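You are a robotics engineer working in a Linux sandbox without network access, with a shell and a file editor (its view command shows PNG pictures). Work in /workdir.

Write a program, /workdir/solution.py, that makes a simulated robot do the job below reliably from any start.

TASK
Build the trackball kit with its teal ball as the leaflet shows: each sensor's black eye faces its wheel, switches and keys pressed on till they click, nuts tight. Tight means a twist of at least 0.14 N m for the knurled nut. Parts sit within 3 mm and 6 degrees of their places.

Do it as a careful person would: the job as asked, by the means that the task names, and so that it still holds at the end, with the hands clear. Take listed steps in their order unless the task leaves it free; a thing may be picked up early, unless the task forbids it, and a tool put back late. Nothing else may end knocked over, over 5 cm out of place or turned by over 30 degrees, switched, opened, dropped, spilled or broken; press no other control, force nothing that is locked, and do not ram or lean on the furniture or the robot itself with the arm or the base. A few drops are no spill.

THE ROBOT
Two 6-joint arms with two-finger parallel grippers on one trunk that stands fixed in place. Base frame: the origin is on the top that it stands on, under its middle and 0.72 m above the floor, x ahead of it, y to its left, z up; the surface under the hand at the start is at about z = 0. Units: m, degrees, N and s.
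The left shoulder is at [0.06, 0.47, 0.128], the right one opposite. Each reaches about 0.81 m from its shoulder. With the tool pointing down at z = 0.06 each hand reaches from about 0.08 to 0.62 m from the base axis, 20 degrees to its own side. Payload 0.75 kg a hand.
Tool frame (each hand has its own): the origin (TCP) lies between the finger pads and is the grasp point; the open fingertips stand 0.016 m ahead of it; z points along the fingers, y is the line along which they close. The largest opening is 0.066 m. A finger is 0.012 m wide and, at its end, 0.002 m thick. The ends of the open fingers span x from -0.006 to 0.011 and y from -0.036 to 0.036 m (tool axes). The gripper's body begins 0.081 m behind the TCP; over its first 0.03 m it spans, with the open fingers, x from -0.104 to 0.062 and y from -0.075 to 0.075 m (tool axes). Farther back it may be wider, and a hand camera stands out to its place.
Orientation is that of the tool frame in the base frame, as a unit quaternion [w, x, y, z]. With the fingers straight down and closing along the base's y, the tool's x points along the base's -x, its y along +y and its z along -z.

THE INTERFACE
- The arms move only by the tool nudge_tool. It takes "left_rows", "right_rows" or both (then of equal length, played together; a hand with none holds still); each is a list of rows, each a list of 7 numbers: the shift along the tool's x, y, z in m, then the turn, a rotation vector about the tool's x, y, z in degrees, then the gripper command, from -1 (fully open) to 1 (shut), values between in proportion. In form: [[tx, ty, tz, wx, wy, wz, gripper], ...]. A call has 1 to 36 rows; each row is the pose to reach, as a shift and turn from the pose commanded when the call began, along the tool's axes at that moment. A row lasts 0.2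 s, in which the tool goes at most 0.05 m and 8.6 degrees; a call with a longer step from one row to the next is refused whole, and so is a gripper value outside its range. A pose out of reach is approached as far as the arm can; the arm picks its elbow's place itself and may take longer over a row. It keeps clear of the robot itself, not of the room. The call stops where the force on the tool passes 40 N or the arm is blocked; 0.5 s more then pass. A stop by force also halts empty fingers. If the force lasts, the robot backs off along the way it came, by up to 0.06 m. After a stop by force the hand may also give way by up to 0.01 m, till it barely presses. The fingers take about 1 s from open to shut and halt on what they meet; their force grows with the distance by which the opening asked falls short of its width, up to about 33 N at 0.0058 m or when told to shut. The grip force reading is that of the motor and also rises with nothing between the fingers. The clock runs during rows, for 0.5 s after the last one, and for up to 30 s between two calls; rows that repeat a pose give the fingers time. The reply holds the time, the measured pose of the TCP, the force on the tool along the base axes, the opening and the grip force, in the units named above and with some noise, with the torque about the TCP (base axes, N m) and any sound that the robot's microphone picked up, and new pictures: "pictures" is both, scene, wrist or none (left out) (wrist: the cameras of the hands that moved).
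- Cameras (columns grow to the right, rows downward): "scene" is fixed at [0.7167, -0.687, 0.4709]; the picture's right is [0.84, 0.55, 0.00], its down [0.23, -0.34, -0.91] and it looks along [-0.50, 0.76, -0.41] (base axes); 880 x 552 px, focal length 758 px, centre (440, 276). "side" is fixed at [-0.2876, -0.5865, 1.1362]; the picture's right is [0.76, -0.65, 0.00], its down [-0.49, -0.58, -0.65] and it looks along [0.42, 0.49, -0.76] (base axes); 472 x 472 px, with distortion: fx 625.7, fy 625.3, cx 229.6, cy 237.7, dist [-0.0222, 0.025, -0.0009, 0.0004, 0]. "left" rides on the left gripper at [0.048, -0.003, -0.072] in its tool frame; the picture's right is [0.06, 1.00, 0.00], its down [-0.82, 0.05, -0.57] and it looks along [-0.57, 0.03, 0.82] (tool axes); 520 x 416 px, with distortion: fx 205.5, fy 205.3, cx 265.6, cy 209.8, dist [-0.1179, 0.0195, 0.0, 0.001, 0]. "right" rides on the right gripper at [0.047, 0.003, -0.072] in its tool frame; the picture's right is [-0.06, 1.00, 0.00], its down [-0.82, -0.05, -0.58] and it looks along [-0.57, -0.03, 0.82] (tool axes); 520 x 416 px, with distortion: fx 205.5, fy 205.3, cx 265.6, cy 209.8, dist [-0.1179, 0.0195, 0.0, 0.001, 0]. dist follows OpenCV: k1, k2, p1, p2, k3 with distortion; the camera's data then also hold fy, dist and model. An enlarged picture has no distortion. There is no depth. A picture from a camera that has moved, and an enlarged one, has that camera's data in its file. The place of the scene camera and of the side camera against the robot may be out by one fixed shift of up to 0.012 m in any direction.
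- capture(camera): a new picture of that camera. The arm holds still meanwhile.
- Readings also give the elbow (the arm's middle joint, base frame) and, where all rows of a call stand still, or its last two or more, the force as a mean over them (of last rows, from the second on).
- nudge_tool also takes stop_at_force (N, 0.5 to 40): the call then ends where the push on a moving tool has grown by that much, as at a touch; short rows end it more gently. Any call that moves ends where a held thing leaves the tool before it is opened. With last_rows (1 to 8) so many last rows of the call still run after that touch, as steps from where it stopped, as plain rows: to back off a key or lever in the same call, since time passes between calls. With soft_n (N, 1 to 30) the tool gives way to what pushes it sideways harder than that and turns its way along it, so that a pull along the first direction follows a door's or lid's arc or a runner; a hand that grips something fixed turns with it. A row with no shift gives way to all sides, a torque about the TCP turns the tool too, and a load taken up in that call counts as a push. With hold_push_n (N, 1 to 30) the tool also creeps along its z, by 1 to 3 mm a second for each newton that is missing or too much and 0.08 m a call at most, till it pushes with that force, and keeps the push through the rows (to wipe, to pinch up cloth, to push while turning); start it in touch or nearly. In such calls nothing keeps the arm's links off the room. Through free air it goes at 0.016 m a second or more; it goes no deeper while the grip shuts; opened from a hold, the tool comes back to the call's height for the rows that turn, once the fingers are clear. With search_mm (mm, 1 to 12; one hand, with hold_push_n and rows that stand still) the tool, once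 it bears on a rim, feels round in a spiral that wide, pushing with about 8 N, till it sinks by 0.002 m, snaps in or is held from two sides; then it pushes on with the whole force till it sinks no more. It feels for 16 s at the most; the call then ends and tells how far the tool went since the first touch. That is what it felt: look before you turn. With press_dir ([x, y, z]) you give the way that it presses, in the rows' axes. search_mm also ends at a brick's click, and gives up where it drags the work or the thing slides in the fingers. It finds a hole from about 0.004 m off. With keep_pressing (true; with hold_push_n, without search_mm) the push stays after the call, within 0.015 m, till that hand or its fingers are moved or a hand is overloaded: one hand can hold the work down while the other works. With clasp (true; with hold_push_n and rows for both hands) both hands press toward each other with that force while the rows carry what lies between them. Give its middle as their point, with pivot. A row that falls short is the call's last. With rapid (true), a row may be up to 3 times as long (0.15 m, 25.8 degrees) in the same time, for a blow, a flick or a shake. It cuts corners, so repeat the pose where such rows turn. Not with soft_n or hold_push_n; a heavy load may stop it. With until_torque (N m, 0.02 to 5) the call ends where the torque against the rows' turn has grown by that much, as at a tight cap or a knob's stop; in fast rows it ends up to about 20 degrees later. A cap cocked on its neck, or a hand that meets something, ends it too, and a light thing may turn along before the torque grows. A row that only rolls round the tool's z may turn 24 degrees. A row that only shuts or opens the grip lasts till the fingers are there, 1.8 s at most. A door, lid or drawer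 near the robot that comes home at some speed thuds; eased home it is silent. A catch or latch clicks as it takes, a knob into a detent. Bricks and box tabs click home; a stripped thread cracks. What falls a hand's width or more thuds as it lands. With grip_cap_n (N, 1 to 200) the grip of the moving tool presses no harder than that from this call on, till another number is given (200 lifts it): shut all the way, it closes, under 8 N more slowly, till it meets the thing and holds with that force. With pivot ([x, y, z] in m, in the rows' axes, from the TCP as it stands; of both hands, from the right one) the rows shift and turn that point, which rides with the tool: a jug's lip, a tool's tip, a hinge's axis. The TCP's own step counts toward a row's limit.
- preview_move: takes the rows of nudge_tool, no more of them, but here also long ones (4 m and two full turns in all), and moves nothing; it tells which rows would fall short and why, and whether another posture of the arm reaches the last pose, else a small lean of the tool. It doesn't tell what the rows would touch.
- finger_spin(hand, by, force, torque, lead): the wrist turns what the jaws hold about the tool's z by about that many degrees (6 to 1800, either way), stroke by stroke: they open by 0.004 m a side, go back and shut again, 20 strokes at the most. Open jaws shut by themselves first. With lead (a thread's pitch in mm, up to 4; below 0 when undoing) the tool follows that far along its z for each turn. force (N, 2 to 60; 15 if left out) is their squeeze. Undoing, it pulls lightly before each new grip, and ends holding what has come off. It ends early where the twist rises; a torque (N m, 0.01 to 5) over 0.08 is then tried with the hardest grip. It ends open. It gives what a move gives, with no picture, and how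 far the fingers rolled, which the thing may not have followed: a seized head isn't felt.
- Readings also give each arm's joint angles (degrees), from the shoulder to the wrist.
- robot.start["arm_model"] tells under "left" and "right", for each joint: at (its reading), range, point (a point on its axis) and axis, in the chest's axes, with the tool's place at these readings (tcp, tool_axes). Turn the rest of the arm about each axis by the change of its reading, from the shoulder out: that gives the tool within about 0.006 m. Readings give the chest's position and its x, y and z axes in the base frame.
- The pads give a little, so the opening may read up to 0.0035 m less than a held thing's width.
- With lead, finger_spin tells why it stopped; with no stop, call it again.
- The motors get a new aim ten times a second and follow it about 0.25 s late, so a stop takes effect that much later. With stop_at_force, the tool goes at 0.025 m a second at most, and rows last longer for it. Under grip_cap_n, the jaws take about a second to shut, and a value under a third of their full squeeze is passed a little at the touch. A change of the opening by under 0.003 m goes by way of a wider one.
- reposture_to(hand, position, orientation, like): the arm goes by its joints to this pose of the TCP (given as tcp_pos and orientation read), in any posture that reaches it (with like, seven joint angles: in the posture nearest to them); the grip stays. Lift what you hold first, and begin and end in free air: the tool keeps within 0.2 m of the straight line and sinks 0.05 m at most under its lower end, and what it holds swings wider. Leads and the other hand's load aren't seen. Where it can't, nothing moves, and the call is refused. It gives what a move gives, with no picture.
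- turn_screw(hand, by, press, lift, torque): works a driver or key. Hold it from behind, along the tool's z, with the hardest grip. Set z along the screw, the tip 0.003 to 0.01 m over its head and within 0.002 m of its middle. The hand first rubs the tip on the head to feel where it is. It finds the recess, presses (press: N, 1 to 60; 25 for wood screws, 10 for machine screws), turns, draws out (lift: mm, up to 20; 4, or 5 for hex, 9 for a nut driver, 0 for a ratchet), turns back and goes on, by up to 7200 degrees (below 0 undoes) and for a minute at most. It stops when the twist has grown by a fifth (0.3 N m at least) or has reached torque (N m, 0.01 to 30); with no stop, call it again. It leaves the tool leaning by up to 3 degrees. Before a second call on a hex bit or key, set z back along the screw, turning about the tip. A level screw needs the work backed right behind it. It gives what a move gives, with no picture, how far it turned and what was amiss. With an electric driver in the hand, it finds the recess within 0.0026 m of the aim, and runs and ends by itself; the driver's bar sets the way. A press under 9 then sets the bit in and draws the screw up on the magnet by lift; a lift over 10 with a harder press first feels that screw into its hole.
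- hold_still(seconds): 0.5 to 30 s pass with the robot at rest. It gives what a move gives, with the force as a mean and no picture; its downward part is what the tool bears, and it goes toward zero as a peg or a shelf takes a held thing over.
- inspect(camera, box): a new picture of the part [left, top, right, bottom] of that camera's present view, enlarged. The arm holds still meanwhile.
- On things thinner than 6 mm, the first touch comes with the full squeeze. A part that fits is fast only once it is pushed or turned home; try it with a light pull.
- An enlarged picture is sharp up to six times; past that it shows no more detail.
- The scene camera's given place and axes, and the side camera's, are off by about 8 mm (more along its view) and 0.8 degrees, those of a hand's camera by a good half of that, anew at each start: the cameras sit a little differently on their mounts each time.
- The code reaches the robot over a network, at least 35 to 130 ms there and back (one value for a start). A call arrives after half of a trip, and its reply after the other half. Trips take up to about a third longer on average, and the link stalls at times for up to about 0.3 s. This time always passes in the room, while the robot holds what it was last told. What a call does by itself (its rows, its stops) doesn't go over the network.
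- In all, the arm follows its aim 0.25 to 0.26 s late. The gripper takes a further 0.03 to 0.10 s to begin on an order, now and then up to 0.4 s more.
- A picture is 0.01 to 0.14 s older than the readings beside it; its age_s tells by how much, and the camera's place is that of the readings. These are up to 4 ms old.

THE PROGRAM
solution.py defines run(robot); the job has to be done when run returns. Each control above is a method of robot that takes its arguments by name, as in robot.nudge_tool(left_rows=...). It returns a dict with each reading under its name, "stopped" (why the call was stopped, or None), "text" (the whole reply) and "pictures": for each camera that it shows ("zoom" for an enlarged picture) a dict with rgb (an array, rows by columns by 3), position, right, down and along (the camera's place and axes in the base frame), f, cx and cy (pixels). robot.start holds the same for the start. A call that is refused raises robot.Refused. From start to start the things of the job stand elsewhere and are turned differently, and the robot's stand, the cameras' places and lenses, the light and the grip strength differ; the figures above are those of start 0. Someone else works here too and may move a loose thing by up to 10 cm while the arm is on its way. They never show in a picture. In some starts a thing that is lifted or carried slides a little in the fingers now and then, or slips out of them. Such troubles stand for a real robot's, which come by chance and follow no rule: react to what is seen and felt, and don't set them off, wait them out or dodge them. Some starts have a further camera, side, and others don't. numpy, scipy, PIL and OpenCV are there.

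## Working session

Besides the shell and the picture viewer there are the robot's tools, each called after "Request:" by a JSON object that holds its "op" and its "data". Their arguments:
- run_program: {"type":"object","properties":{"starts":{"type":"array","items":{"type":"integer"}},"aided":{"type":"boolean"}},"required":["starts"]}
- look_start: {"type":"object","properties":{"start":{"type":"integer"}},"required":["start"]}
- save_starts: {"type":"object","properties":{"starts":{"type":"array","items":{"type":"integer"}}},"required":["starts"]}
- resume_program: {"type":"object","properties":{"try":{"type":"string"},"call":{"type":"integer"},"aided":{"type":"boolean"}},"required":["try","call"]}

Start 0 reads:
time: 0.0
left_tcp_pos: [0.3457, 0.3919, 0.2777]
left_orientation: [-0.009, 0.0, 1.0, 0.003]
left_force: [-0.1, 0.0, 0.1]
left_ft_torque: [-0.01, -0.02, -0.01]
left_gripper_width: 0.066
left_gripper_force: 0.0
left_joint angles: [15.3, -10.7, 0.0, 92.3, 0.0, 99.4, 15.3]
left_elbow: [0.0637, 0.4675, 0.4344]
right_tcp_pos: [0.2861, -0.0286, 0.2163]
right_orientation: [-0.006, -0.004, 1.0, -0.012]
right_force: [-0.3, -1.7, -0.1]
right_ft_torque: [0.08, -0.04, 0.01]
right_gripper_width: 0.0659
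right_gripper_force: 0.0
right_joint angles: [62.9, 31.6, 0.0, 46.2, 0.1, 103.7, 62.4]
right_elbow: [0.155, -0.2902, 0.3525]
chest position: [0.0, -0.0001, 0.1278]
chest axes: [[1.0, 0.0, 0.0], [0.0, 1.0, 0.0], [0.0, 0.0, 1.0]]
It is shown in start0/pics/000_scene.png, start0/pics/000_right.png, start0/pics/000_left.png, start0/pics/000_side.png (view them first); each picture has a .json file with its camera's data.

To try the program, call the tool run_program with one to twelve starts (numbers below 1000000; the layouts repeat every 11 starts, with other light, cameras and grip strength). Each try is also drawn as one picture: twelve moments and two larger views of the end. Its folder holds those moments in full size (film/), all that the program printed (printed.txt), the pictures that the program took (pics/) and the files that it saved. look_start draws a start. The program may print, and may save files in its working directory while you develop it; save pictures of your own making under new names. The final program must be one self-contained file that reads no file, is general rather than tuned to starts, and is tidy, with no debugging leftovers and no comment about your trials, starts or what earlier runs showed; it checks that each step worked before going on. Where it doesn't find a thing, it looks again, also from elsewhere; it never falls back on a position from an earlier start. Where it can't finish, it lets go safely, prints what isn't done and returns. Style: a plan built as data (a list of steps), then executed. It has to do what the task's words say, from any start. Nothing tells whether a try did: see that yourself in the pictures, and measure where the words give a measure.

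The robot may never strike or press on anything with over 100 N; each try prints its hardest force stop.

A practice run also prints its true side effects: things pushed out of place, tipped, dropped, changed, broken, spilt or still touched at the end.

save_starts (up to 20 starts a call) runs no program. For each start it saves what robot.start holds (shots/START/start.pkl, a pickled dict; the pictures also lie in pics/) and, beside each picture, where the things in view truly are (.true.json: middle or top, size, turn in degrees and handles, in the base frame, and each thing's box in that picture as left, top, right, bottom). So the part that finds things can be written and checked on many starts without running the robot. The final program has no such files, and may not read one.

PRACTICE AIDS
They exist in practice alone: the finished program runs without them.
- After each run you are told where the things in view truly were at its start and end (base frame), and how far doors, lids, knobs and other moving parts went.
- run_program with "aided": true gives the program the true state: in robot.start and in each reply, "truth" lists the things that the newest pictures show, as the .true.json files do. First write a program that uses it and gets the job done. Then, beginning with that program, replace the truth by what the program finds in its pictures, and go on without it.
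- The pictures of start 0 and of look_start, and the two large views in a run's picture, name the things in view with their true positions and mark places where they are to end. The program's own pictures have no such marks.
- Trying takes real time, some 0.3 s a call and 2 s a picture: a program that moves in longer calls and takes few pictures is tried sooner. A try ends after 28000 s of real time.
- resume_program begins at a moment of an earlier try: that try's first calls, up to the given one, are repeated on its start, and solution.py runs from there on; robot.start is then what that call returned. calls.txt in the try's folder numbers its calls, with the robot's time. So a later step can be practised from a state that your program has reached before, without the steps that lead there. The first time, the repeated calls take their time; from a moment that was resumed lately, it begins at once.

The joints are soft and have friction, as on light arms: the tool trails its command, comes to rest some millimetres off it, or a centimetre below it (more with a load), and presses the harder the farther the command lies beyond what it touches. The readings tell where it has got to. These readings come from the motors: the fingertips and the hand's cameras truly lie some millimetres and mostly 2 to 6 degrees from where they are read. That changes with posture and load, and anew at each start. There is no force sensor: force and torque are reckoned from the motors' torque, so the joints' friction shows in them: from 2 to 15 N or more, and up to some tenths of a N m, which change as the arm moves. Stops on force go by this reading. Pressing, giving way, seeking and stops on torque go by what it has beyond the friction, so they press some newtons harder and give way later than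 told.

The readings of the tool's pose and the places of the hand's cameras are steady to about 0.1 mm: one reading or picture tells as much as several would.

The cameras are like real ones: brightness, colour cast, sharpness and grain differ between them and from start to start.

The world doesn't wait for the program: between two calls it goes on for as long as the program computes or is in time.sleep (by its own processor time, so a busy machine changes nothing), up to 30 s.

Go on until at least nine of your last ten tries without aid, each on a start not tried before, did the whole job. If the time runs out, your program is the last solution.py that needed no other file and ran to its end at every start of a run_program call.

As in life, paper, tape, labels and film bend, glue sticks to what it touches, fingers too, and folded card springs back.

```bash
cd /workdir; ls -laR . | head -50; for f in start0/pics/*.json; do echo $f; cat $f; echo; done; nproc; free -g; python -c "import cv2, numpy, scipy; print(cv2.__version__, numpy.__version__, scipy.__version__)"
```

```text
.:
total 16
drwxr-xr-x  4 agent agent 4096 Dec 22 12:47 .
drwxr-xr-x 22 root  root  4096 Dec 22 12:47 ..
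drwxr-xr-x  2 agent agent 4096 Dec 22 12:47 pics
drwxr-xr-x  3 agent agent 4096 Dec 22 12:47 start0

./pics:
total 8
drwxr-xr-x 2 agent agent 4096 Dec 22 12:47 .
drwxr-xr-x 4 agent agent 4096 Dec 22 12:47 ..

./start0:
total 12
drwxr-xr-x 3 agent agent 4096 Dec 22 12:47 .
drwxr-xr-x 4 agent agent 4096 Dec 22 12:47 ..
drwxr-xr-x 2 agent agent 4096 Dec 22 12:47 pics

./start0/pics:
total 1620
drwxr-xr-x 2 agent agent   4096 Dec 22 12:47 .
drwxr-xr-x 3 agent agent   4096 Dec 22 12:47 ..
-rw-r--r-- 1 agent agent    271 Jan  1  1970 000_left.json
-rw-r--r-- 1 agent agent 280123 Jan  1  1970 000_left.png
-rw-r--r-- 1 agent agent    274 Jan  1  1970 000_right.json
-rw-r--r-- 1 agent agent 291538 Jan  1  1970 000_right.png
-rw-r--r-- 1 agent agent    197 Jan  1  1970 000_scene.json
-rw-r--r-- 1 agent agent 708235 Jan  1  1970 000_scene.png
-rw-r--r-- 1 agent agent    276 Jan  1  1970 000_side.json
-rw-r--r-- 1 agent agent 344148 Jan  1  1970 000_side.png
start0/pics/000_left.json
{"position": [0.2996, 0.3887, 0.3508], "right": [-0.0601, 0.9982, 0.0059], "down": [0.8265, 0.0465, 0.5611], "along": [0.5598, 0.0387, -0.8277], "f": 205.5, "cx": 265.6, "cy": 209.8, "fy": 205.3, "dist": [-0.1179, 0.0195, 0.0, 0.001, 0], "model": "radial", "age_s": 0.09}
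start0/pics/000_right.json
{"position": [0.2399, -0.025, 0.2888], "right": [0.0516, 0.9984, -0.0226], "down": [0.8236, -0.0297, 0.5664], "along": [0.5648, -0.0479, -0.8238], "f": 205.5, "cx": 265.6, "cy": 209.8, "fy": 205.3, "dist": [-0.1179, 0.0195, 0.0, 0.001, 0], "model": "radial", "age_s": 0.061}
start0/pics/000_scene.json
{"position": [0.7167, -0.687, 0.4709], "right": [0.8362, 0.5484, 0.0], "down": [0.2257, -0.3441, -0.9114], "along": [-0.4998, 0.7621, -0.4115], "f": 758.3, "cx": 440.0, "cy": 276.0, "age_s": 0.073}
start0/pics/000_side.json
{"position": [-0.2876, -0.5865, 1.1362], "right": [0.7625, -0.647, 0.0], "down": [-0.4944, -0.5825, -0.6452], "along": [0.4175, 0.4919, -0.764], "f": 625.7, "cx": 229.6, "cy": 237.7, "fy": 625.3, "dist": [-0.0222, 0.025, -0.0009, 0.0004, 0], "model": "radial", "age_s": 0.064}
2
               total        used        free      shared  buff/cache   available
Mem:               3           0           3           0           0           3
Swap:              0           0           0
4.12.0 2.3.5 1.16.1
```

View /workdir/start0/pics/000_scene.png

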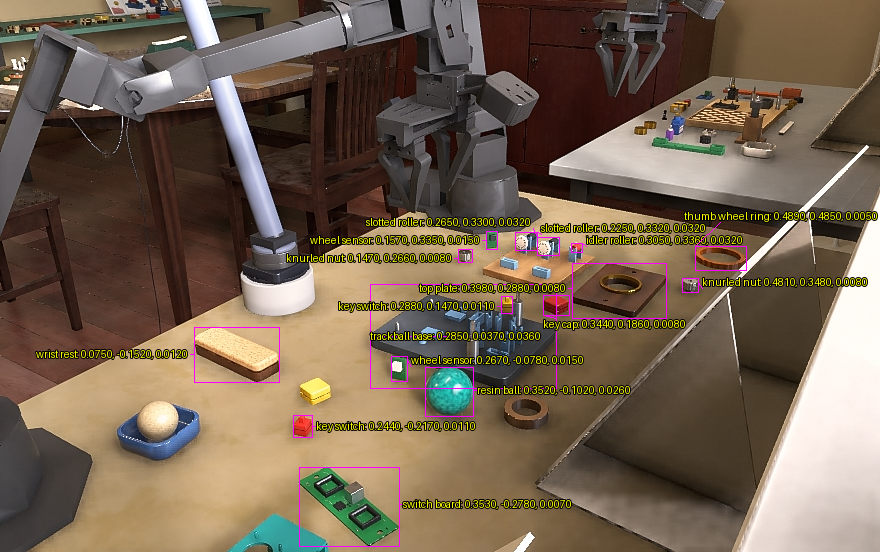

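View /workdir/start0/pics/000_right.png

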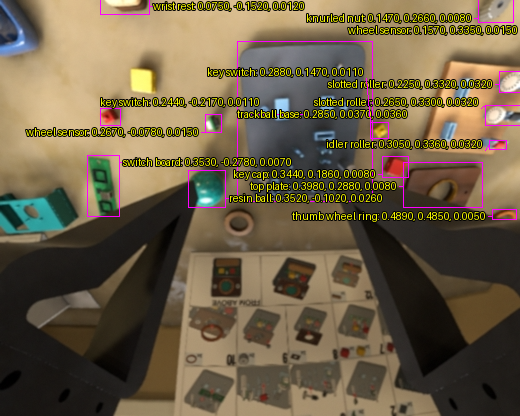

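View /workdir/start0/pics/000_left.png

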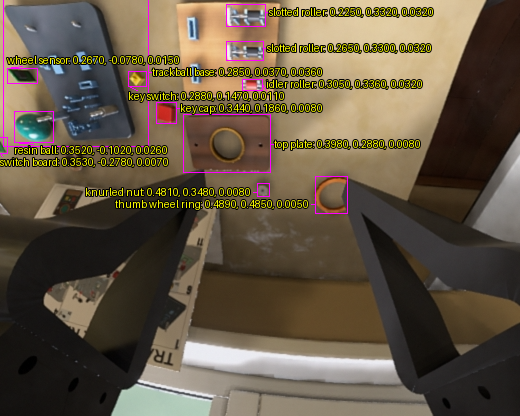

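View /workdir/start0/pics/000_side.png

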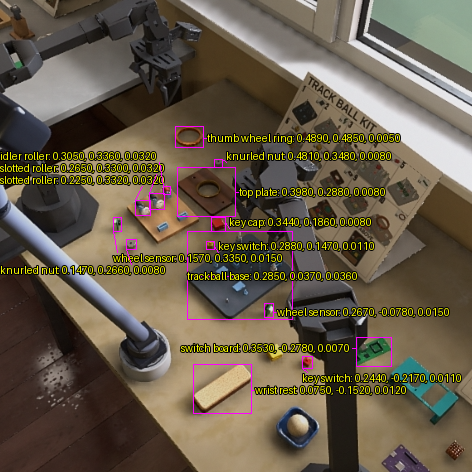

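Request:
{"op": "save_starts", "data": {"starts": [0,1,2,3,4,5,6,7,8,9,10]}}

```text
shots/0: start.pkl, pics/000_scene.true.json, pics/000_right.true.json, pics/000_left.true.json, pics/000_side.true.json
shots/1: start.pkl, pics/000_scene.true.json, pics/000_right.true.json, pics/000_left.true.json, pics/000_side.true.json
shots/2: start.pkl, pics/000_scene.true.json, pics/000_right.true.json, pics/000_left.true.json, pics/000_side.true.json
shots/3: start.pkl, pics/000_scene.true.json, pics/000_right.true.json, pics/000_left.true.json, pics/000_side.true.json
shots/4: start.pkl, pics/000_scene.true.json, pics/000_right.true.json, pics/000_left.true.json, pics/000_side.true.json
shots/5: start.pkl, pics/000_scene.true.json, pics/000_right.true.json, pics/000_left.true.json, pics/000_side.true.json
shots/6: start.pkl, pics/000_scene.true.json, pics/000_right.true.json, pics/000_left.true.json, pics/000_side.true.json
shots/7: start.pkl, pics/000_scene.true.json, pics/000_right.true.json, pics/000_left.true.json, pics/000_side.true.json
shots/8: start.pkl, pics/000_scene.true.json, pics/000_right.true.json, pics/000_left.true.json, pics/000_side.true.json
shots/9: start.pkl, pics/000_scene.true.json, pics/000_right.true.json, pics/000_left.true.json, pics/000_side.true.json
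shots/10: start.pkl, pics/000_scene.true.json, pics/000_right.true.json, pics/000_left.true.json, pics/000_side.true.json
```

```bash
cd /workdir; ls shots/0 shots/0/pics; cat shots/0/pics/000_scene.true.json; echo; cat shots/0/pics/000_side.true.json; echo; python -c "
import pickle
d=pickle.load(open('shots/0/start.pkl','rb'))
for k,v in d.items():
    if k=='pictures':
        for c,p in v.items(): print(c,{a:(b if a!='rgb' else b.shape) for a,b in p.items()})
    else: print(k,repr(v))
"
```

```text
shots/0:
pics
start.pkl

shots/0/pics:
000_left.json
000_left.png
000_left.true.json
000_right.json
000_right.png
000_right.true.json
000_scene.json
000_scene.png
000_scene.true.json
000_side.json
000_side.png
000_side.true.json
{"time_s": 0.0, "things": [{"name": "trackball base", "centre": [0.285, 0.037, 0.036], "size": [0.15, 0.197, 0.071], "yaw": -89.0, "tilt": 0, "foot_top_z": [0.0, 0.071], "box": [370, 284, 556, 388]}, {"name": "slotted roller", "centre": [0.225, 0.332, 0.032], "size": [0.046, 0.022, 0.022], "yaw": -93.0, "tilt": 0, "foot_top_z": [0.021, 0.043], "box": [515, 232, 537, 250]}, {"name": "slotted roller", "centre": [0.265, 0.33, 0.032], "size": [0.046, 0.022, 0.022], "yaw": -93.0, "tilt": 0, "foot_top_z": [0.021, 0.043], "box": [537, 237, 559, 255]}, {"name": "idler roller", "centre": [0.305, 0.336, 0.032], "size": [0.027, 0.012, 0.012], "yaw": -93.0, "tilt": 0, "foot_top_z": [0.026, 0.038], "box": [571, 243, 582, 252]}, {"name": "wheel sensor", "centre": [0.267, -0.078, 0.015], "size": [0.015, 0.018, 0.029], "yaw": -75.0, "tilt": 0, "foot_top_z": [0.0, 0.029], "box": [391, 356, 407, 381]}, {"name": "wheel sensor", "centre": [0.157, 0.335, 0.015], "size": [0.015, 0.018, 0.029], "yaw": 139.0, "tilt": 0, "foot_top_z": [0.0, 0.029], "box": [486, 231, 497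, 249]}, {"name": "top plate", "centre": [0.398, 0.288, 0.008], "size": [0.142, 0.094, 0.015], "yaw": -90.0, "tilt": 0, "foot_top_z": [0.0, 0.015], "box": [572, 263, 666, 318]}, {"name": "thumb wheel ring", "centre": [0.489, 0.485, 0.005], "size": [0.076, 0.076, 0.009], "yaw": 52.0, "tilt": 0, "foot_top_z": [0.0, 0.009], "box": [695, 246, 746, 270]}, {"name": "resin ball", "centre": [0.352, -0.102, 0.026], "size": [0.052, 0.052, 0.052], "yaw": -174.0, "tilt": 0, "foot_top_z": [0.0, 0.052], "box": [425, 367, 473, 416]}, {"name": "switch board", "centre": [0.353, -0.278, 0.007], "size": [0.112, 0.034, 0.015], "yaw": -15.0, "tilt": 0, "foot_top_z": [0.0, 0.015], "box": [299, 467, 399, 546]}, {"name": "wrist rest", "centre": [0.075, -0.152, 0.012], "size": [0.12, 0.038, 0.024], "yaw": 176.0, "tilt": 0, "foot_top_z": [0.0, 0.024], "box": [194, 327, 279, 382]}, {"name": "knurled nut", "centre": [0.147, 0.266, 0.008], "size": [0.022, 0.022, 0.015], "yaw": -159.0, "tilt": 0, "foot_top_z": [0.0, 0.015], "box": [458, 249, 472, 262]}, {"name": "knurled nut", "centre": [0.481, 0.348, 0.008], "size": [0.022, 0.022, 0.015], "yaw": -83.0, "tilt": 0, "foot_top_z": [0.0, 0.015], "box": [682, 278, 698, 292]}, {"name": "key switch", "centre": [0.244, -0.217, 0.011], "size": [0.014, 0.014, 0.021], "yaw": -164.0, "tilt": 0, "foot_top_z": [0.0, 0.021], "box": [293, 415, 312, 437]}, {"name": "key switch", "centre": [0.288, 0.147, 0.011], "size": [0.014, 0.014, 0.021], "yaw": 128.0, "tilt": 0, "foot_top_z": [0.0, 0.021], "box": [501, 296, 512, 313]}, {"name": "key cap", "centre": [0.344, 0.186, 0.008], "size": [0.026, 0.026, 0.015], "yaw": -106.0, "tilt": 0, "foot_top_z": [0.0, 0.015], "box": [543, 295, 569, 315]}]}
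{"time_s": 0.0, "things": [{"name": "trackball base", "centre": [0.285, 0.037, 0.036], "size": [0.15, 0.197, 0.071], "yaw": -89.0, "tilt": 0, "foot_top_z": [0.0, 0.071], "box": [187, 231, 292, 319]}, {"name": "slotted roller", "centre": [0.225, 0.332, 0.032], "size": [0.046, 0.022, 0.022], "yaw": -93.0, "tilt": 0, "foot_top_z": [0.021, 0.043], "box": [135, 200, 150, 215]}, {"name": "slotted roller", "centre": [0.265, 0.33, 0.032], "size": [0.046, 0.022, 0.022], "yaw": -93.0, "tilt": 0, "foot_top_z": [0.021, 0.043], "box": [149, 193, 164, 209]}, {"name": "idler roller", "centre": [0.305, 0.336, 0.032], "size": [0.027, 0.012, 0.012], "yaw": -93.0, "tilt": 0, "foot_top_z": [0.026, 0.038], "box": [163, 186, 170, 194]}, {"name": "wheel sensor", "centre": [0.267, -0.078, 0.015], "size": [0.015, 0.018, 0.029], "yaw": -75.0, "tilt": 0, "foot_top_z": [0.0, 0.029], "box": [264, 303, 273, 317]}, {"name": "wheel sensor", "centre": [0.157, 0.335, 0.015], "size": [0.015, 0.018, 0.029], "yaw": 139.0, "tilt": 0, "foot_top_z": [0.0, 0.029], "box": [113, 217, 121, 231]}, {"name": "top plate", "centre": [0.398, 0.288, 0.008], "size": [0.142, 0.094, 0.015], "yaw": -90.0, "tilt": 0, "foot_top_z": [0.0, 0.015], "box": [177, 167, 235, 216]}, {"name": "thumb wheel ring", "centre": [0.489, 0.485, 0.005], "size": [0.076, 0.076, 0.009], "yaw": 52.0, "tilt": 0, "foot_top_z": [0.0, 0.009], "box": [175, 126, 203, 147]}, {"name": "resin ball", "centre": [0.352, -0.102, 0.026], "size": [0.052, 0.052, 0.052], "yaw": -174.0, "tilt": 0, "foot_top_z": [0.0, 0.052]}, {"name": "switch board", "centre": [0.353, -0.278, 0.007], "size": [0.112, 0.034, 0.015], "yaw": -15.0, "tilt": 0, "foot_top_z": [0.0, 0.015], "box": [356, 337, 391, 366]}, {"name": "wrist rest", "centre": [0.075, -0.152, 0.012], "size": [0.12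, 0.038, 0.024], "yaw": 176.0, "tilt": 0, "foot_top_z": [0.0, 0.024], "box": [193, 364, 251, 413]}, {"name": "knurled nut", "centre": [0.147, 0.266, 0.008], "size": [0.022, 0.022, 0.015], "yaw": -159.0, "tilt": 0, "foot_top_z": [0.0, 0.015], "box": [126, 239, 136, 249]}, {"name": "knurled nut", "centre": [0.481, 0.348, 0.008], "size": [0.022, 0.022, 0.015], "yaw": -83.0, "tilt": 0, "foot_top_z": [0.0, 0.015], "box": [214, 159, 222, 167]}, {"name": "key switch", "centre": [0.244, -0.217, 0.011], "size": [0.014, 0.014, 0.021], "yaw": -164.0, "tilt": 0, "foot_top_z": [0.0, 0.021], "box": [302, 356, 312, 368]}, {"name": "key switch", "centre": [0.288, 0.147, 0.011], "size": [0.014, 0.014, 0.021], "yaw": 128.0, "tilt": 0, "foot_top_z": [0.0, 0.021], "box": [206, 241, 214, 249]}, {"name": "key cap", "centre": [0.344, 0.186, 0.008], "size": [0.026, 0.026, 0.015], "yaw": -106.0, "tilt": 0, "foot_top_z": [0.0, 0.015], "box": [211, 217, 225, 231]}]}
stopped None
text 'time: 0.0\nleft_tcp_pos: [0.3457, 0.3919, 0.2777]\nleft_orientation: [-0.009, 0.0, 1.0, 0.003]\nleft_force: [-0.1, 0.0, 0.1]\nleft_ft_torque: [-0.01, -0.02, -0.01]\nleft_gripper_width: 0.066\nleft_gripper_force: 0.0\nleft_joint angles: [15.3, -10.7, 0.0, 92.3, 0.0, 99.4, 15.3]\nleft_elbow: [0.0637, 0.4675, 0.4344]\nright_tcp_pos: [0.2861, -0.0286, 0.2163]\nright_orientation: [-0.006, -0.004, 1.0, -0.012]\nright_force: [-0.3, -1.7, -0.1]\nright_ft_torque: [0.08, -0.04, 0.01]\nright_gripper_width: 0.0659\nright_gripper_force: 0.0\nright_joint angles: [62.9, 31.6, 0.0, 46.2, 0.1, 103.7, 62.4]\nright_elbow: [0.155, -0.2902, 0.3525]\nchest position: [0.0, -0.0001, 0.1278]\nchest axes: [[1.0, 0.0, 0.0], [0.0, 1.0, 0.0], [0.0, 0.0, 1.0]]'
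time 0.0
left_tcp_pos [0.3457, 0.3919, 0.2777]
left_orientation [-0.009, 0.0, 1.0, 0.003]
left_force [-0.1, 0.0, 0.1]
left_ft_torque [-0.01, -0.02, -0.01]
left_gripper_width 0.066
left_gripper_force 0.0
left_joint angles [15.3, -10.7, 0.0, 92.3, 0.0, 99.4, 15.3]
left_elbow [0.0637, 0.4675, 0.4344]
right_tcp_pos [0.2861, -0.0286, 0.2163]
right_orientation [-0.006, -0.004, 1.0, -0.012]
right_force [-0.3, -1.7, -0.1]
right_ft_torque [0.08, -0.04, 0.01]
right_gripper_width 0.0659
right_gripper_force 0.0
right_joint angles [62.9, 31.6, 0.0, 46.2, 0.1, 103.7, 62.4]
right_elbow [0.155, -0.2902, 0.3525]
chest position [0.0, -0.0001, 0.1278]
chest axes [[1.0, 0.0, 0.0], [0.0, 1.0, 0.0], [0.0, 0.0, 1.0]]
scene {'position': array([ 0.7167, -0.687 ,  0.4709]), 'right': array([0.8362, 0.5484, 0.    ]), 'down': array([ 0.2257, -0.3441, -0.9114]), 'along': array([-0.4998,  0.7621, -0.4115]), 'f': 758.3, 'cx': 440.0, 'cy': 276.0, 'age_s': 0.073, 'rgb': (552, 880, 3)}
right {'position': array([ 0.2399, -0.025 ,  0.2888]), 'right': array([ 0.0516,  0.9984, -0.0226]), 'down': array([ 0.8236, -0.0297,  0.5664]), 'along': array([ 0.5648, -0.0479, -0.8238]), 'f': 205.5, 'cx': 265.6, 'cy': 209.8, 'fy': 205.3, 'dist': array([-0.1179,  0.0195,  0.    ,  0.001 ,  0.    ]), 'model': 'radial', 'age_s': 0.061, 'rgb': (416, 520, 3)}
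left {'position': array([0.2996, 0.3887, 0.3508]), 'right': array([-0.0601,  0.9982,  0.0059]), 'down': array([0.8265, 0.0465, 0.5611]), 'along': array([ 0.5598,  0.0387, -0.8277]), 'f': 205.5, 'cx': 265.6, 'cy': 209.8, 'fy': 205.3, 'dist': array([-0.1179,  0.0195,  0.    ,  0.001 ,  0.    ]), 'model': 'radial', 'age_s': 0.09, 'rgb': (416, 520, 3)}
side {'position': array([-0.2876, -0.5865,  1.1362]), 'right': array([ 0.7625, -0.647 ,  0.    ]), 'down': array([-0.4944, -0.5825, -0.6452]), 'along': array([ 0.4175,  0.4919, -0.764 ]), 'f': 625.7, 'cx': 229.6, 'cy': 237.7, 'fy': 625.3, 'dist': array([-0.0222,  0.025 , -0.0009,  0.0004,  0.    ]), 'model': 'radial', 'age_s': 0.064, 'rgb': (472, 472, 3)}
arm_model {'left': {'at': [15.32, -10.65, 0.0, 92.31, 0.02, 99.42, 15.3], 'range': [[-175.0, 175.0], [-104.0, 70.0], [0.0, 0.0], [2.0, 178.0], [-175.0, 175.0], [-105.0, 126.0], [-175.0, 175.0]], 'point': [[0.06, 0.47, -0.048], [0.06, 0.47, 0.0], [0.06, 0.47, 0.0], [0.063, 0.4692, 0.3059], [0.2538, 0.4169, 0.3349], [0.3493, 0.3908, 0.3494], [0.3473, 0.3913, 0.2446]], 'axis': [[0.0, 0.0, -1.0], [0.2641, 0.9645, 0.0], [0.0, 0.0, 0.0], [0.2641, 0.9645, 0.0], [-0.9543, 0.2613, -0.145], [0.2642, 0.9645, -0.0003], [0.0184, -0.0047, 0.9998]], 'slides': [False, False, False, False, False, False, False], 'tcp': [0.3457, 0.3917, 0.1497], 'tool_axes': [[-0.9998, -0.0004, 0.0176], [-0.0004, 1.0, 0.0047], [-0.0176, 0.0047, -0.9998]]}, 'right': {'at': [62.86, 31.55, 0.0, 46.21, 0.08, 103.69, 62.37], 'range': [[-175.0, 175.0], [-104.0, 70.0], [0.0, 0.0], [2.0, 178.0], [-175.0, 175.0], [-105.0, 126.0], [-175.0, 175.0]], 'point': [[0.06, -0.47, -0.048], [0.06, -0.47, 0.0], [0.06, -0.47, 0.0], [0.1548, -0.2851, 0.2245], [0.2439, -0.1112, 0.2669], [0.2885, -0.0242, 0.2881], [0.2872, -0.0266, 0.1834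]], 'axis': [[0.0, 0.0, 1.0], [-0.8899, 0.4562, 0.0], [0.0, 0.0, 0.0], [-0.8899, 0.4562, 0.0], [0.4458, 0.8697, 0.2119], [-0.89, 0.4559, 0.0013], [-0.0127, -0.022, -0.9997]], 'slides': [False, False, False, False, False, False, False], 'tcp': [0.286, -0.0286, 0.0884], 'tool_axes': [[-0.9999, -0.0079, 0.0121], [-0.0081, 0.9997, -0.0219], [-0.0119, -0.022, -0.9997]]}}
```

```bash
cd /workdir; mkdir -p v; cat > mont.py <<'E'
import pickle,cv2,numpy as np,sys
def load(s): return pickle.load(open(f'shots/{s}/start.pkl','rb'))
def grid(ims,n):
    h=max(i.shape[0] for i in ims); w=max(i.shape[1] for i in ims)
    r=(len(ims)+n-1)//n
    G=np.zeros((r*h,n*w,3),np.uint8)
    for k,i in enumerate(ims): G[k//n*h:k//n*h+i.shape[0],k%n*w:k%n*w+i.shape[1]]=i
    return G
def save(p,im): cv2.imwrite(p,im[...,::-1])
if __name__=='__main__':
    D=[load(s) for s in range(11)]
    save('v/side.png',grid([d['pictures']['side']['rgb'] for d in D],4))
    save('v/scene.png',grid([d['pictures']['scene']['rgb'] for d in D[1:5]],2))
    for s,d in enumerate(D):
        print(s,d['left_tcp_pos'],d['right_tcp_pos'],d['chest position'],d['arm_model']['left']['point'][0],d['arm_model']['right']['point'][0],d['pictures']['scene']['position'],d['pictures']['side']['position'],d['pictures']['left']['f'],d['pictures']['left']['dist'],d['pictures']['left']['rgb'].shape)
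E
python mont.py
```

```text
0 [0.3457, 0.3919, 0.2777] [0.2861, -0.0286, 0.2163] [0.0, -0.0001, 0.1278] [0.06, 0.47, -0.048] [0.06, -0.47, -0.048] [ 0.7167 -0.687   0.4709] [-0.2876 -0.5865  1.1362] 205.5 [-0.1179  0.0195  0.      0.001   0.    ] (416, 520, 3)
1 [0.279, 0.2186, 0.3063] [0.3475, -0.0486, 0.2164] [0.0, 0.0001, 0.128] [0.06, 0.47, -0.048] [0.06, -0.47, -0.048] [0.4096 0.928  0.4382] [-0.3331 -0.9585  0.9343] 205.5 [-0.1179  0.0195  0.      0.001   0.    ] (416, 520, 3)
2 [0.2962, 0.1946, 0.2934] [0.3278, -0.1282, 0.2476] [0.0001, -0.0, 0.1279] [0.06, 0.47, -0.048] [0.06, -0.47, -0.048] [-0.4407 -0.55    0.4326] [-0.502   0.8051  0.915 ] 205.5 [-0.1179  0.0195  0.      0.001   0.    ] (416, 520, 3)
3 [0.3169, 0.1585, 0.2885] [0.2756, -0.0823, 0.2551] [-0.0, -0.0, 0.1281] [0.06, 0.47, -0.048] [0.06, -0.47, -0.048] [0.2873 0.9095 0.463 ] [-0.092   0.0333  1.1049] 205.5 [-0.1179  0.0195  0.      0.001   0.    ] (416, 520, 3)
4 [0.3151, 0.2764, 0.3355] [0.3499, -0.028, 0.2162] [0.0001, -0.0001, 0.1281] [0.06, 0.47, -0.048] [0.06, -0.47, -0.048] [-0.0029  0.9123  0.5407] [0.7059 0.7058 0.7114] 205.5 [-0.1179  0.0195  0.      0.001   0.    ] (416, 520, 3)
5 [0.2699, 0.2299, 0.3158] [0.3506, -0.0292, 0.217] [-0.0001, -0.0001, 0.1279] [0.06, 0.47, -0.048] [0.06, -0.47, -0.048] [-0.3902  0.6184  0.5342] [-0.2115 -0.5725  1.1934] 205.5 [-0.1179  0.0195  0.      0.001   0.    ] (416, 520, 3)
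6 [0.2656, 0.3241, 0.3324] [0.2869, -0.011, 0.2177] [-0.0, -0.0, 0.128] [0.06, 0.47, -0.048] [0.06, -0.47, -0.048] [ 0.4525 -0.82    0.3309] [-0.0485 -0.7278  1.16  ] 205.5 [-0.1179  0.0195  0.      0.001   0.    ] (416, 520, 3)
7 [0.341, 0.2419, 0.2191] [0.3492, -0.0412, 0.2165] [-0.0001, 0.0001, 0.128] [0.06, 0.47, -0.048] [0.06, -0.47, -0.048] [ 0.1693 -0.7687  0.3989] [-0.2996 -0.9389  1.3549] 205.5 [-0.1179  0.0195  0.      0.001   0.    ] (416, 520, 3)
8 [0.3162, 0.1579, 0.2557] [0.3194, -0.1485, 0.2184] [-0.0001, 0.0, 0.1278] [0.06, 0.47, -0.048] [0.06, -0.47, -0.048] [-0.4462 -0.5197  0.4811] [0.4856 1.1155 0.8189] 205.5 [-0.1179  0.0195  0.      0.001   0.    ] (416, 520, 3)
9 [0.2924, 0.3991, 0.2581] [0.3942, -0.4702, 0.2019] [-0.0, -0.0, 0.128] [0.06, 0.47, -0.048] [0.06, -0.47, -0.048] [-0.4023 -0.7354  0.478 ] [-0.3221 -0.7409  1.1985] 205.5 [-0.1179  0.0195  0.      0.001   0.    ] (416, 520, 3)
10 [0.3409, 0.0903, 0.2174] [0.3117, -0.1656, 0.2405] [-0.0001, -0.0, 0.128] [0.06, 0.47, -0.048] [0.06, -0.47, -0.048] [0.0438 0.8967 0.5203] [-0.4161 -0.5621  0.6304] 205.5 [-0.1179  0.0195  0.      0.001   0.    ] (416, 520, 3)
```

View /workdir/v/side.png

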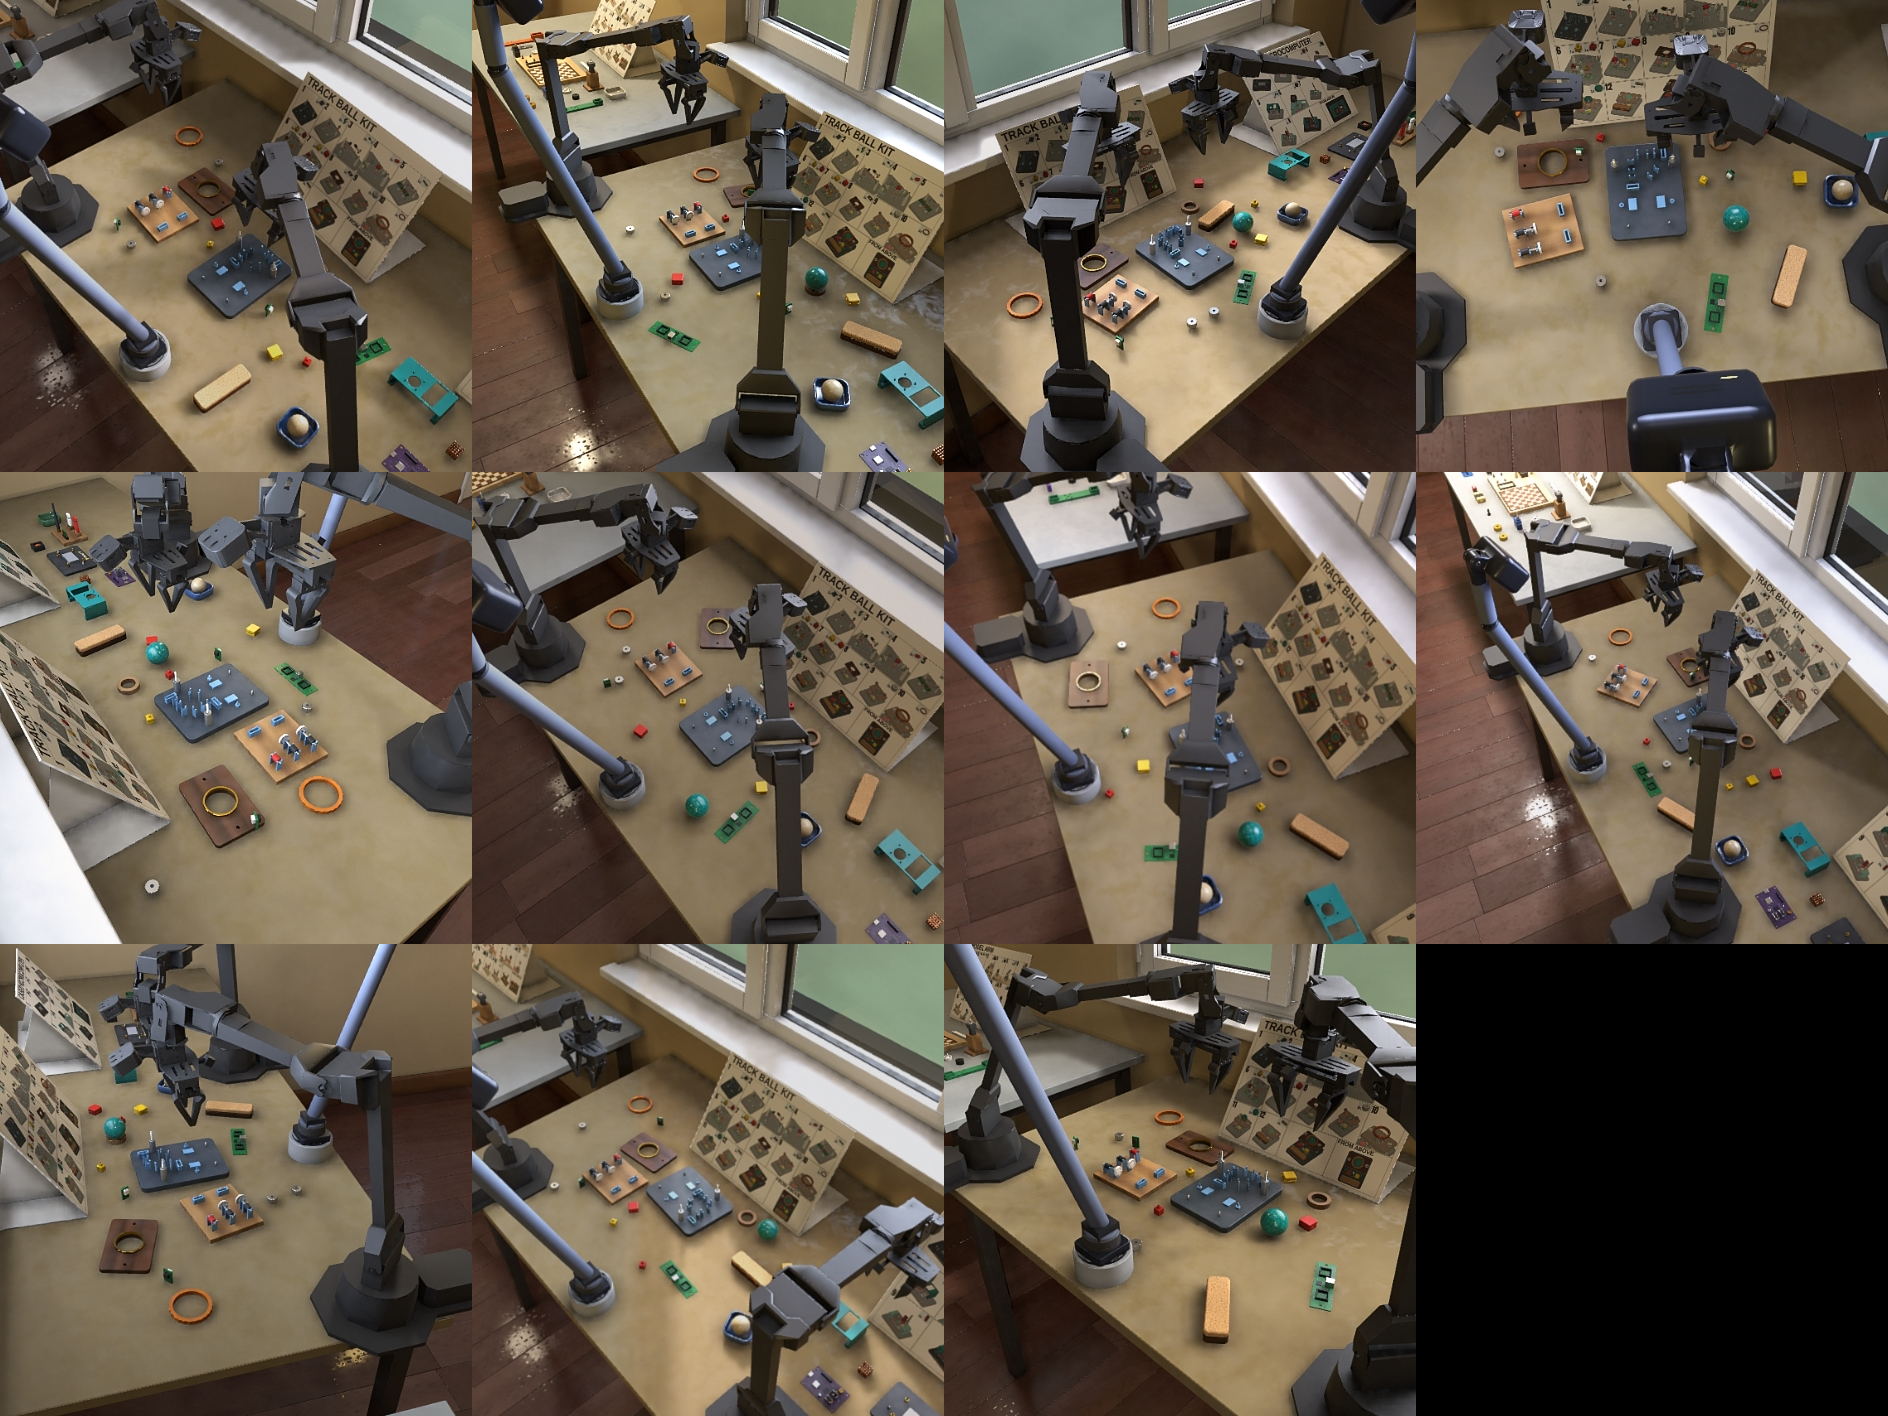

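```bash
cd /workdir; cat > truths.py <<'E'
import json,glob
def truth(s):
    T={}
    for f in glob.glob(f'shots/{s}/pics/*.true.json'):
        for t in json.load(open(f))['things']:
            T[(t['name'],tuple(t.get('centre',t.get('top'))))]=t
    return sorted(T.values(),key=lambda t:t['name'])
if __name__=='__main__':
  for s in range(11):
    print('---',s)
    for t in truth(s): print('  ',t['name'],t['centre'],t['yaw'],t['tilt'],{k:v for k,v in t.items() if k not in('name','centre','yaw','tilt','size','box','foot_top_z')} or '')
E
python truths.py
```

```text
--- 0
   idler roller [0.305, 0.336, 0.032] -93.0 0 
   key cap [0.344, 0.186, 0.008] -106.0 0 
   key switch [0.244, -0.217, 0.011] -164.0 0 
   key switch [0.288, 0.147, 0.011] 128.0 0 
   knurled nut [0.147, 0.266, 0.008] -159.0 0 
   knurled nut [0.481, 0.348, 0.008] -83.0 0 
   resin ball [0.352, -0.102, 0.026] -174.0 0 
   slotted roller [0.225, 0.332, 0.032] -93.0 0 
   slotted roller [0.265, 0.33, 0.032] -93.0 0 
   switch board [0.353, -0.278, 0.007] -15.0 0 
   thumb wheel ring [0.489, 0.485, 0.005] 52.0 0 
   top plate [0.398, 0.288, 0.008] -90.0 0 
   trackball base [0.285, 0.037, 0.036] -89.0 0 
   wheel sensor [0.267, -0.078, 0.015] -75.0 0 
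   wheel sensor [0.157, 0.335, 0.015] 139.0 0 
   wrist rest [0.075, -0.152, 0.012] 176.0 0 
--- 1
   idler roller [0.317, 0.218, 0.032] -90.0 0 
   key cap [0.146, 0.007, 0.008] -122.0 0 
   key switch [0.368, 0.16, 0.011] 178.0 0 
   key switch [0.281, -0.135, 0.011] -155.0 0 
   knurled nut [0.093, -0.034, 0.008] -136.0 0 
   knurled nut [0.129, 0.234, 0.008] 99.0 0 
   resin ball [0.406, -0.171, 0.033] -77.0 0 
   slotted roller [0.237, 0.209, 0.032] -90.0 0 
   slotted roller [0.277, 0.209, 0.032] -90.0 0 
   switch board [0.058, -0.144, 0.007] 117.0 0 
   thumb wheel ring [0.438, 0.382, 0.005] 137.0 0 
   top plate [0.495, 0.228, 0.008] 165.0 0 
   trackball base [0.305, 0.0, 0.036] -90.0 0 
   wheel sensor [0.485, 0.217, 0.015] 40.0 180 
   wheel sensor [0.304, -0.205, 0.015] -85.0 0 
   wrist rest [0.4, -0.361, 0.012] 120.0 0 
--- 2
   idler roller [0.315, 0.255, 0.032] -83.0 0 
   key cap [0.493, -0.267, 0.008] 46.0 0 
   key switch [0.241, -0.123, 0.011] 108.0 0 
   key switch [0.316, -0.295, 0.011] 102.0 0 
   knurled nut [0.124, 0.14, 0.008] 26.0 0 
   knurled nut [0.113, 0.085, 0.008] -105.0 0 
   resin ball [0.268, -0.189, 0.026] -94.0 0 
   slotted roller [0.237, 0.235, 0.032] -83.0 0 
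   slotted roller [0.276, 0.24, 0.032] -83.0 0 
   switch board [0.126, -0.032, 0.007] -60.0 0 
   thumb wheel ring [0.417, 0.353, 0.005] 33.0 0 
   top plate [0.417, 0.164, 0.008] -86.0 0 
   trackball base [0.295, -0.009, 0.036] -93.0 0 
   wheel sensor [0.32, 0.342, 0.015] 125.0 0 
   wheel sensor [0.182, 0.286, 0.015] 93.0 0 
   wrist rest [0.348, -0.181, 0.012] -83.0 0 
--- 3
   idler roller [0.256, 0.255, 0.032] -81.0 0 
   key cap [0.39, -0.249, 0.008] 21.0 0 
   key switch [0.407, 0.079, 0.011] -24.0 0 
   key switch [0.292, -0.119, 0.011] -35.0 0 
   knurled nut [0.396, 0.286, 0.008] 68.0 0 
   knurled nut [0.109, 0.103, 0.008] 0.0 0 
   resin ball [0.201, -0.17, 0.026] 60.0 0 
   slotted roller [0.179, 0.233, 0.032] -81.0 0 
   slotted roller [0.218, 0.239, 0.032] -81.0 0 
   switch board [0.046, -0.113, 0.007] 165.0 0 
   thumb wheel ring [0.503, 0.271, 0.005] -142.0 0 
   top plate [0.362, 0.18, 0.008] -90.0 0 
   trackball base [0.283, -0.001, 0.036] -91.0 0 
   wheel sensor [0.295, -0.173, 0.015] 130.0 0 
   wheel sensor [0.374, 0.123, 0.025] 170.0 0 
   wrist rest [0.079, -0.258, 0.012] 154.0 0 
--- 4
   idler roller [0.314, 0.292, 0.032] -93.0 0 
   key cap [0.31, -0.17, 0.008] 155.0 0 
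   key switch [0.338, -0.042, 0.011] 12.0 0 
   key switch [0.439, 0.052, 0.011] 165.0 0 
   knurled nut [0.164, 0.21, 0.008] 144.0 0 
   knurled nut [0.609, 0.363, 0.008] 25.0 0 
   resin ball [0.332, -0.103, 0.026] 12.0 0 
   slotted roller [0.234, 0.286, 0.032] -93.0 0 
   slotted roller [0.274, 0.284, 0.032] -93.0 0 
   switch board [0.118, 0.122, 0.007] 88.0 0 
   thumb wheel ring [0.288, 0.383, 0.005] 177.0 0 
   top plate [0.44, 0.297, 0.008] -95.0 0 
   trackball base [0.311, 0.08, 0.036] -90.0 0 
   wheel sensor [0.217, -0.032, 0.015] -172.0 0 
   wheel sensor [0.42, 0.368, 0.025] -24.0 0 
   wrist rest [0.408, -0.241, 0.012] -177.0 0 
--- 5
   idler roller [0.325, 0.255, 0.032] -91.0 0 
   key cap [0.118, 0.102, 0.008] 105.0 0 
   key switch [0.452, -0.069, 0.011] 55.0 0 
   key switch [0.248, 0.106, 0.011] 139.0 0 
   knurled nut [0.161, 0.26, 0.008] 34.0 0 
   knurled nut [0.231, 0.333, 0.008] -134.0 0 
   resin ball [0.1, -0.144, 0.026] -162.0 0 
   slotted roller [0.244, 0.247, 0.032] -91.0 0 
   slotted roller [0.284, 0.246, 0.032] -91.0 0 
   switch board [0.153, -0.219, 0.007] 7.0 0 
   thumb wheel ring [0.284, 0.441, 0.005] 168.0 0 
   top plate [0.473, 0.246, 0.008] -130.0 0 
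   trackball base [0.295, -0.015, 0.036] -90.0 0 
   wheel sensor [0.13, 0.267, 0.015] 73.0 0 
   wheel sensor [0.431, 0.013, 0.015] 171.0 0 
   wrist rest [0.404, -0.352, 0.012] 24.0 0 
--- 6
   idler roller [0.322, 0.257, 0.032] -78.0 0 
   key cap [0.412, 0.196, 0.008] -133.0 0 
   key switch [0.058, -0.049, 0.011] -59.0 0 
   key switch [0.344, -0.192, 0.011] -74.0 0 
   knurled nut [0.469, 0.192, 0.008] 115.0 0 
   knurled nut [0.214, 0.351, 0.008] -178.0 0 
   resin ball [0.293, -0.249, 0.026] 14.0 0 
   slotted roller [0.246, 0.231, 0.032] -78.0 0 
   slotted roller [0.285, 0.239, 0.032] -78.0 0 
   switch board [0.136, -0.22, 0.007] -19.0 0 
   thumb wheel ring [0.368, 0.445, 0.005] 13.0 0 
   top plate [0.101, 0.263, 0.008] -107.0 0 
   trackball base [0.305, -0.035, 0.036] 1.0 0 
   wheel sensor [0.412, 0.353, 0.015] 27.0 0 
   wheel sensor [0.138, 0.087, 0.015] -47.0 0 
   wrist rest [0.425, -0.296, 0.012] 123.0 0 
--- 7
   idler roller [0.23, 0.278, 0.032] -54.0 0 
   key cap [0.437, -0.24, 0.008] 74.0 0 
   key switch [0.179, 0.006, 0.011] 28.0 0 
   key switch [0.304, -0.222, 0.011] 93.0 0 
   knurled nut [0.191, -0.088, 0.008] -54.0 0 
   knurled nut [0.173, 0.371, 0.008] -156.0 0 
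   resin ball [0.333, -0.139, 0.026] 134.0 0 
   slotted roller [0.171, 0.223, 0.032] -54.0 0 
   slotted roller [0.203, 0.246, 0.032] -54.0 0 
   switch board [0.126, -0.101, 0.007] -90.0 0 
   thumb wheel ring [0.293, 0.427, 0.005] 28.0 0 
   top plate [0.428, 0.209, 0.008] -89.0 0 
   trackball base [0.331, 0.007, 0.036] -88.0 0 
   wheel sensor [0.255, -0.111, 0.015] 117.0 0 
   wheel sensor [0.404, 0.153, 0.025] 115.0 0 
   wrist rest [0.149, -0.242, 0.012] -62.0 0 
--- 8
   idler roller [0.285, 0.213, 0.032] -76.0 0 
   key cap [0.465, -0.313, 0.008] -52.0 0 
   key switch [0.406, -0.24, 0.011] 127.0 0 
   key switch [0.475, -0.052, 0.011] -141.0 0 
   knurled nut [0.083, 0.139, 0.008] 29.0 0 
   knurled nut [0.142, 0.153, 0.008] -144.0 0 
   resin ball [0.428, -0.17, 0.033] -85.0 0 
   slotted roller [0.209, 0.185, 0.032] -76.0 0 
   slotted roller [0.248, 0.194, 0.032] -76.0 0 
   switch board [0.147, -0.085, 0.007] 78.0 0 
   thumb wheel ring [0.367, 0.394, 0.005] 23.0 0 
   top plate [0.447, 0.214, 0.008] -107.0 0 
   trackball base [0.305, -0.02, 0.036] -87.0 0 
   wheel sensor [0.436, 0.062, 0.015] 124.0 0 
   wheel sensor [0.393, 0.323, 0.015] -138.0 0 
   wrist rest [0.135, -0.218, 0.012] 156.0 0 
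--- 9
   idler roller [0.297, 0.31, 0.032] -90.0 0 
   key cap [0.232, 0.155, 0.008] 146.0 0 
   key switch [0.139, -0.006, 0.011] 129.0 0 
   key switch [0.164, 0.146, 0.011] 115.0 0 
   knurled nut [0.118, 0.351, 0.008] -81.0 0 
   knurled nut [0.309, 0.505, 0.008] 101.0 0 
   resin ball [0.427, -0.137, 0.026] 145.0 0 
   slotted roller [0.217, 0.301, 0.032] -90.0 0 
   slotted roller [0.257, 0.301, 0.032] -90.0 0 
   switch board [0.181, -0.089, 0.007] 85.0 0 
   thumb wheel ring [0.499, 0.476, 0.005] 44.0 0 
   top plate [0.389, 0.294, 0.008] -84.0 0 
   trackball base [0.355, 0.078, 0.036] 176.0 0 
   wheel sensor [0.178, 0.309, 0.015] 102.0 0 
   wheel sensor [0.489, 0.365, 0.015] 36.0 0 
   wrist rest [0.32, -0.196, 0.012] 91.0 0 
--- 10
   idler roller [0.272, 0.216, 0.032] -87.0 0 
   key cap [0.345, -0.19, 0.008] -7.0 0 
   key switch [0.176, 0.044, 0.011] -90.0 0 
   key switch [0.323, 0.093, 0.011] 81.0 0 
   knurled nut [0.324, 0.329, 0.008] 92.0 0 
   knurled nut [0.074, -0.001, 0.008] -120.0 0 
   resin ball [0.282, -0.154, 0.026] -158.0 0 
   slotted roller [0.192, 0.203, 0.032] -87.0 0 
   slotted roller [0.232, 0.204, 0.032] -87.0 0 
   switch board [0.225, -0.296, 0.007] -155.0 0 
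   thumb wheel ring [0.488, 0.318, 0.005] -4.0 0 
   top plate [0.424, 0.155, 0.008] -86.0 0 
   trackball base [0.311, -0.02, 0.036] -90.0 0 
   wheel sensor [0.326, 0.271, 0.015] 20.0 0 
   wheel sensor [0.224, 0.371, 0.015] 164.0 0 
   wrist rest [0.055, -0.206, 0.012] 38.0 0 
```

Request:
{"op": "look_start", "data": {"start": 3}}

```text
time: 0.0
left_tcp_pos: [0.3169, 0.1585, 0.2885]
left_orientation: [-0.006, 0.002, 1.0, 0.008]
left_force: [-0.1, 0.3, -0.2]
left_ft_torque: [0.05, 0.06, -0.01]
left_gripper_width: 0.0659
left_gripper_force: 0.1
left_joint angles: [50.5, 11.5, 0.0, 63.3, 0.0, 106.3, 50.3]
left_elbow: [0.1331, 0.3789, 0.409]
right_tcp_pos: [0.2756, -0.0823, 0.2551]
right_orientation: [-0.006, -0.004, 1.0, -0.01]
right_force: [0.1, 0.4, 0.5]
right_ft_torque: [0.01, -0.01, 0.0]
right_gripper_width: 0.0661
right_gripper_force: 0.0
right_joint angles: [60.9, 19.2, 0.0, 58.7, 0.1, 103.4, 60.4]
right_elbow: [0.1361, -0.3345, 0.3913]
chest position: [-0.0, -0.0, 0.1281]
chest axes: [[1.0, 0.0, 0.0], [0.0, 1.0, 0.0], [0.0, 0.0, 1.0]]
pictures: runs/002_start3/pics/000_scene.png, runs/002_start3/pics/000_right.png, runs/002_start3/pics/000_left.png, runs/002_start3/pics/000_side.png
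```

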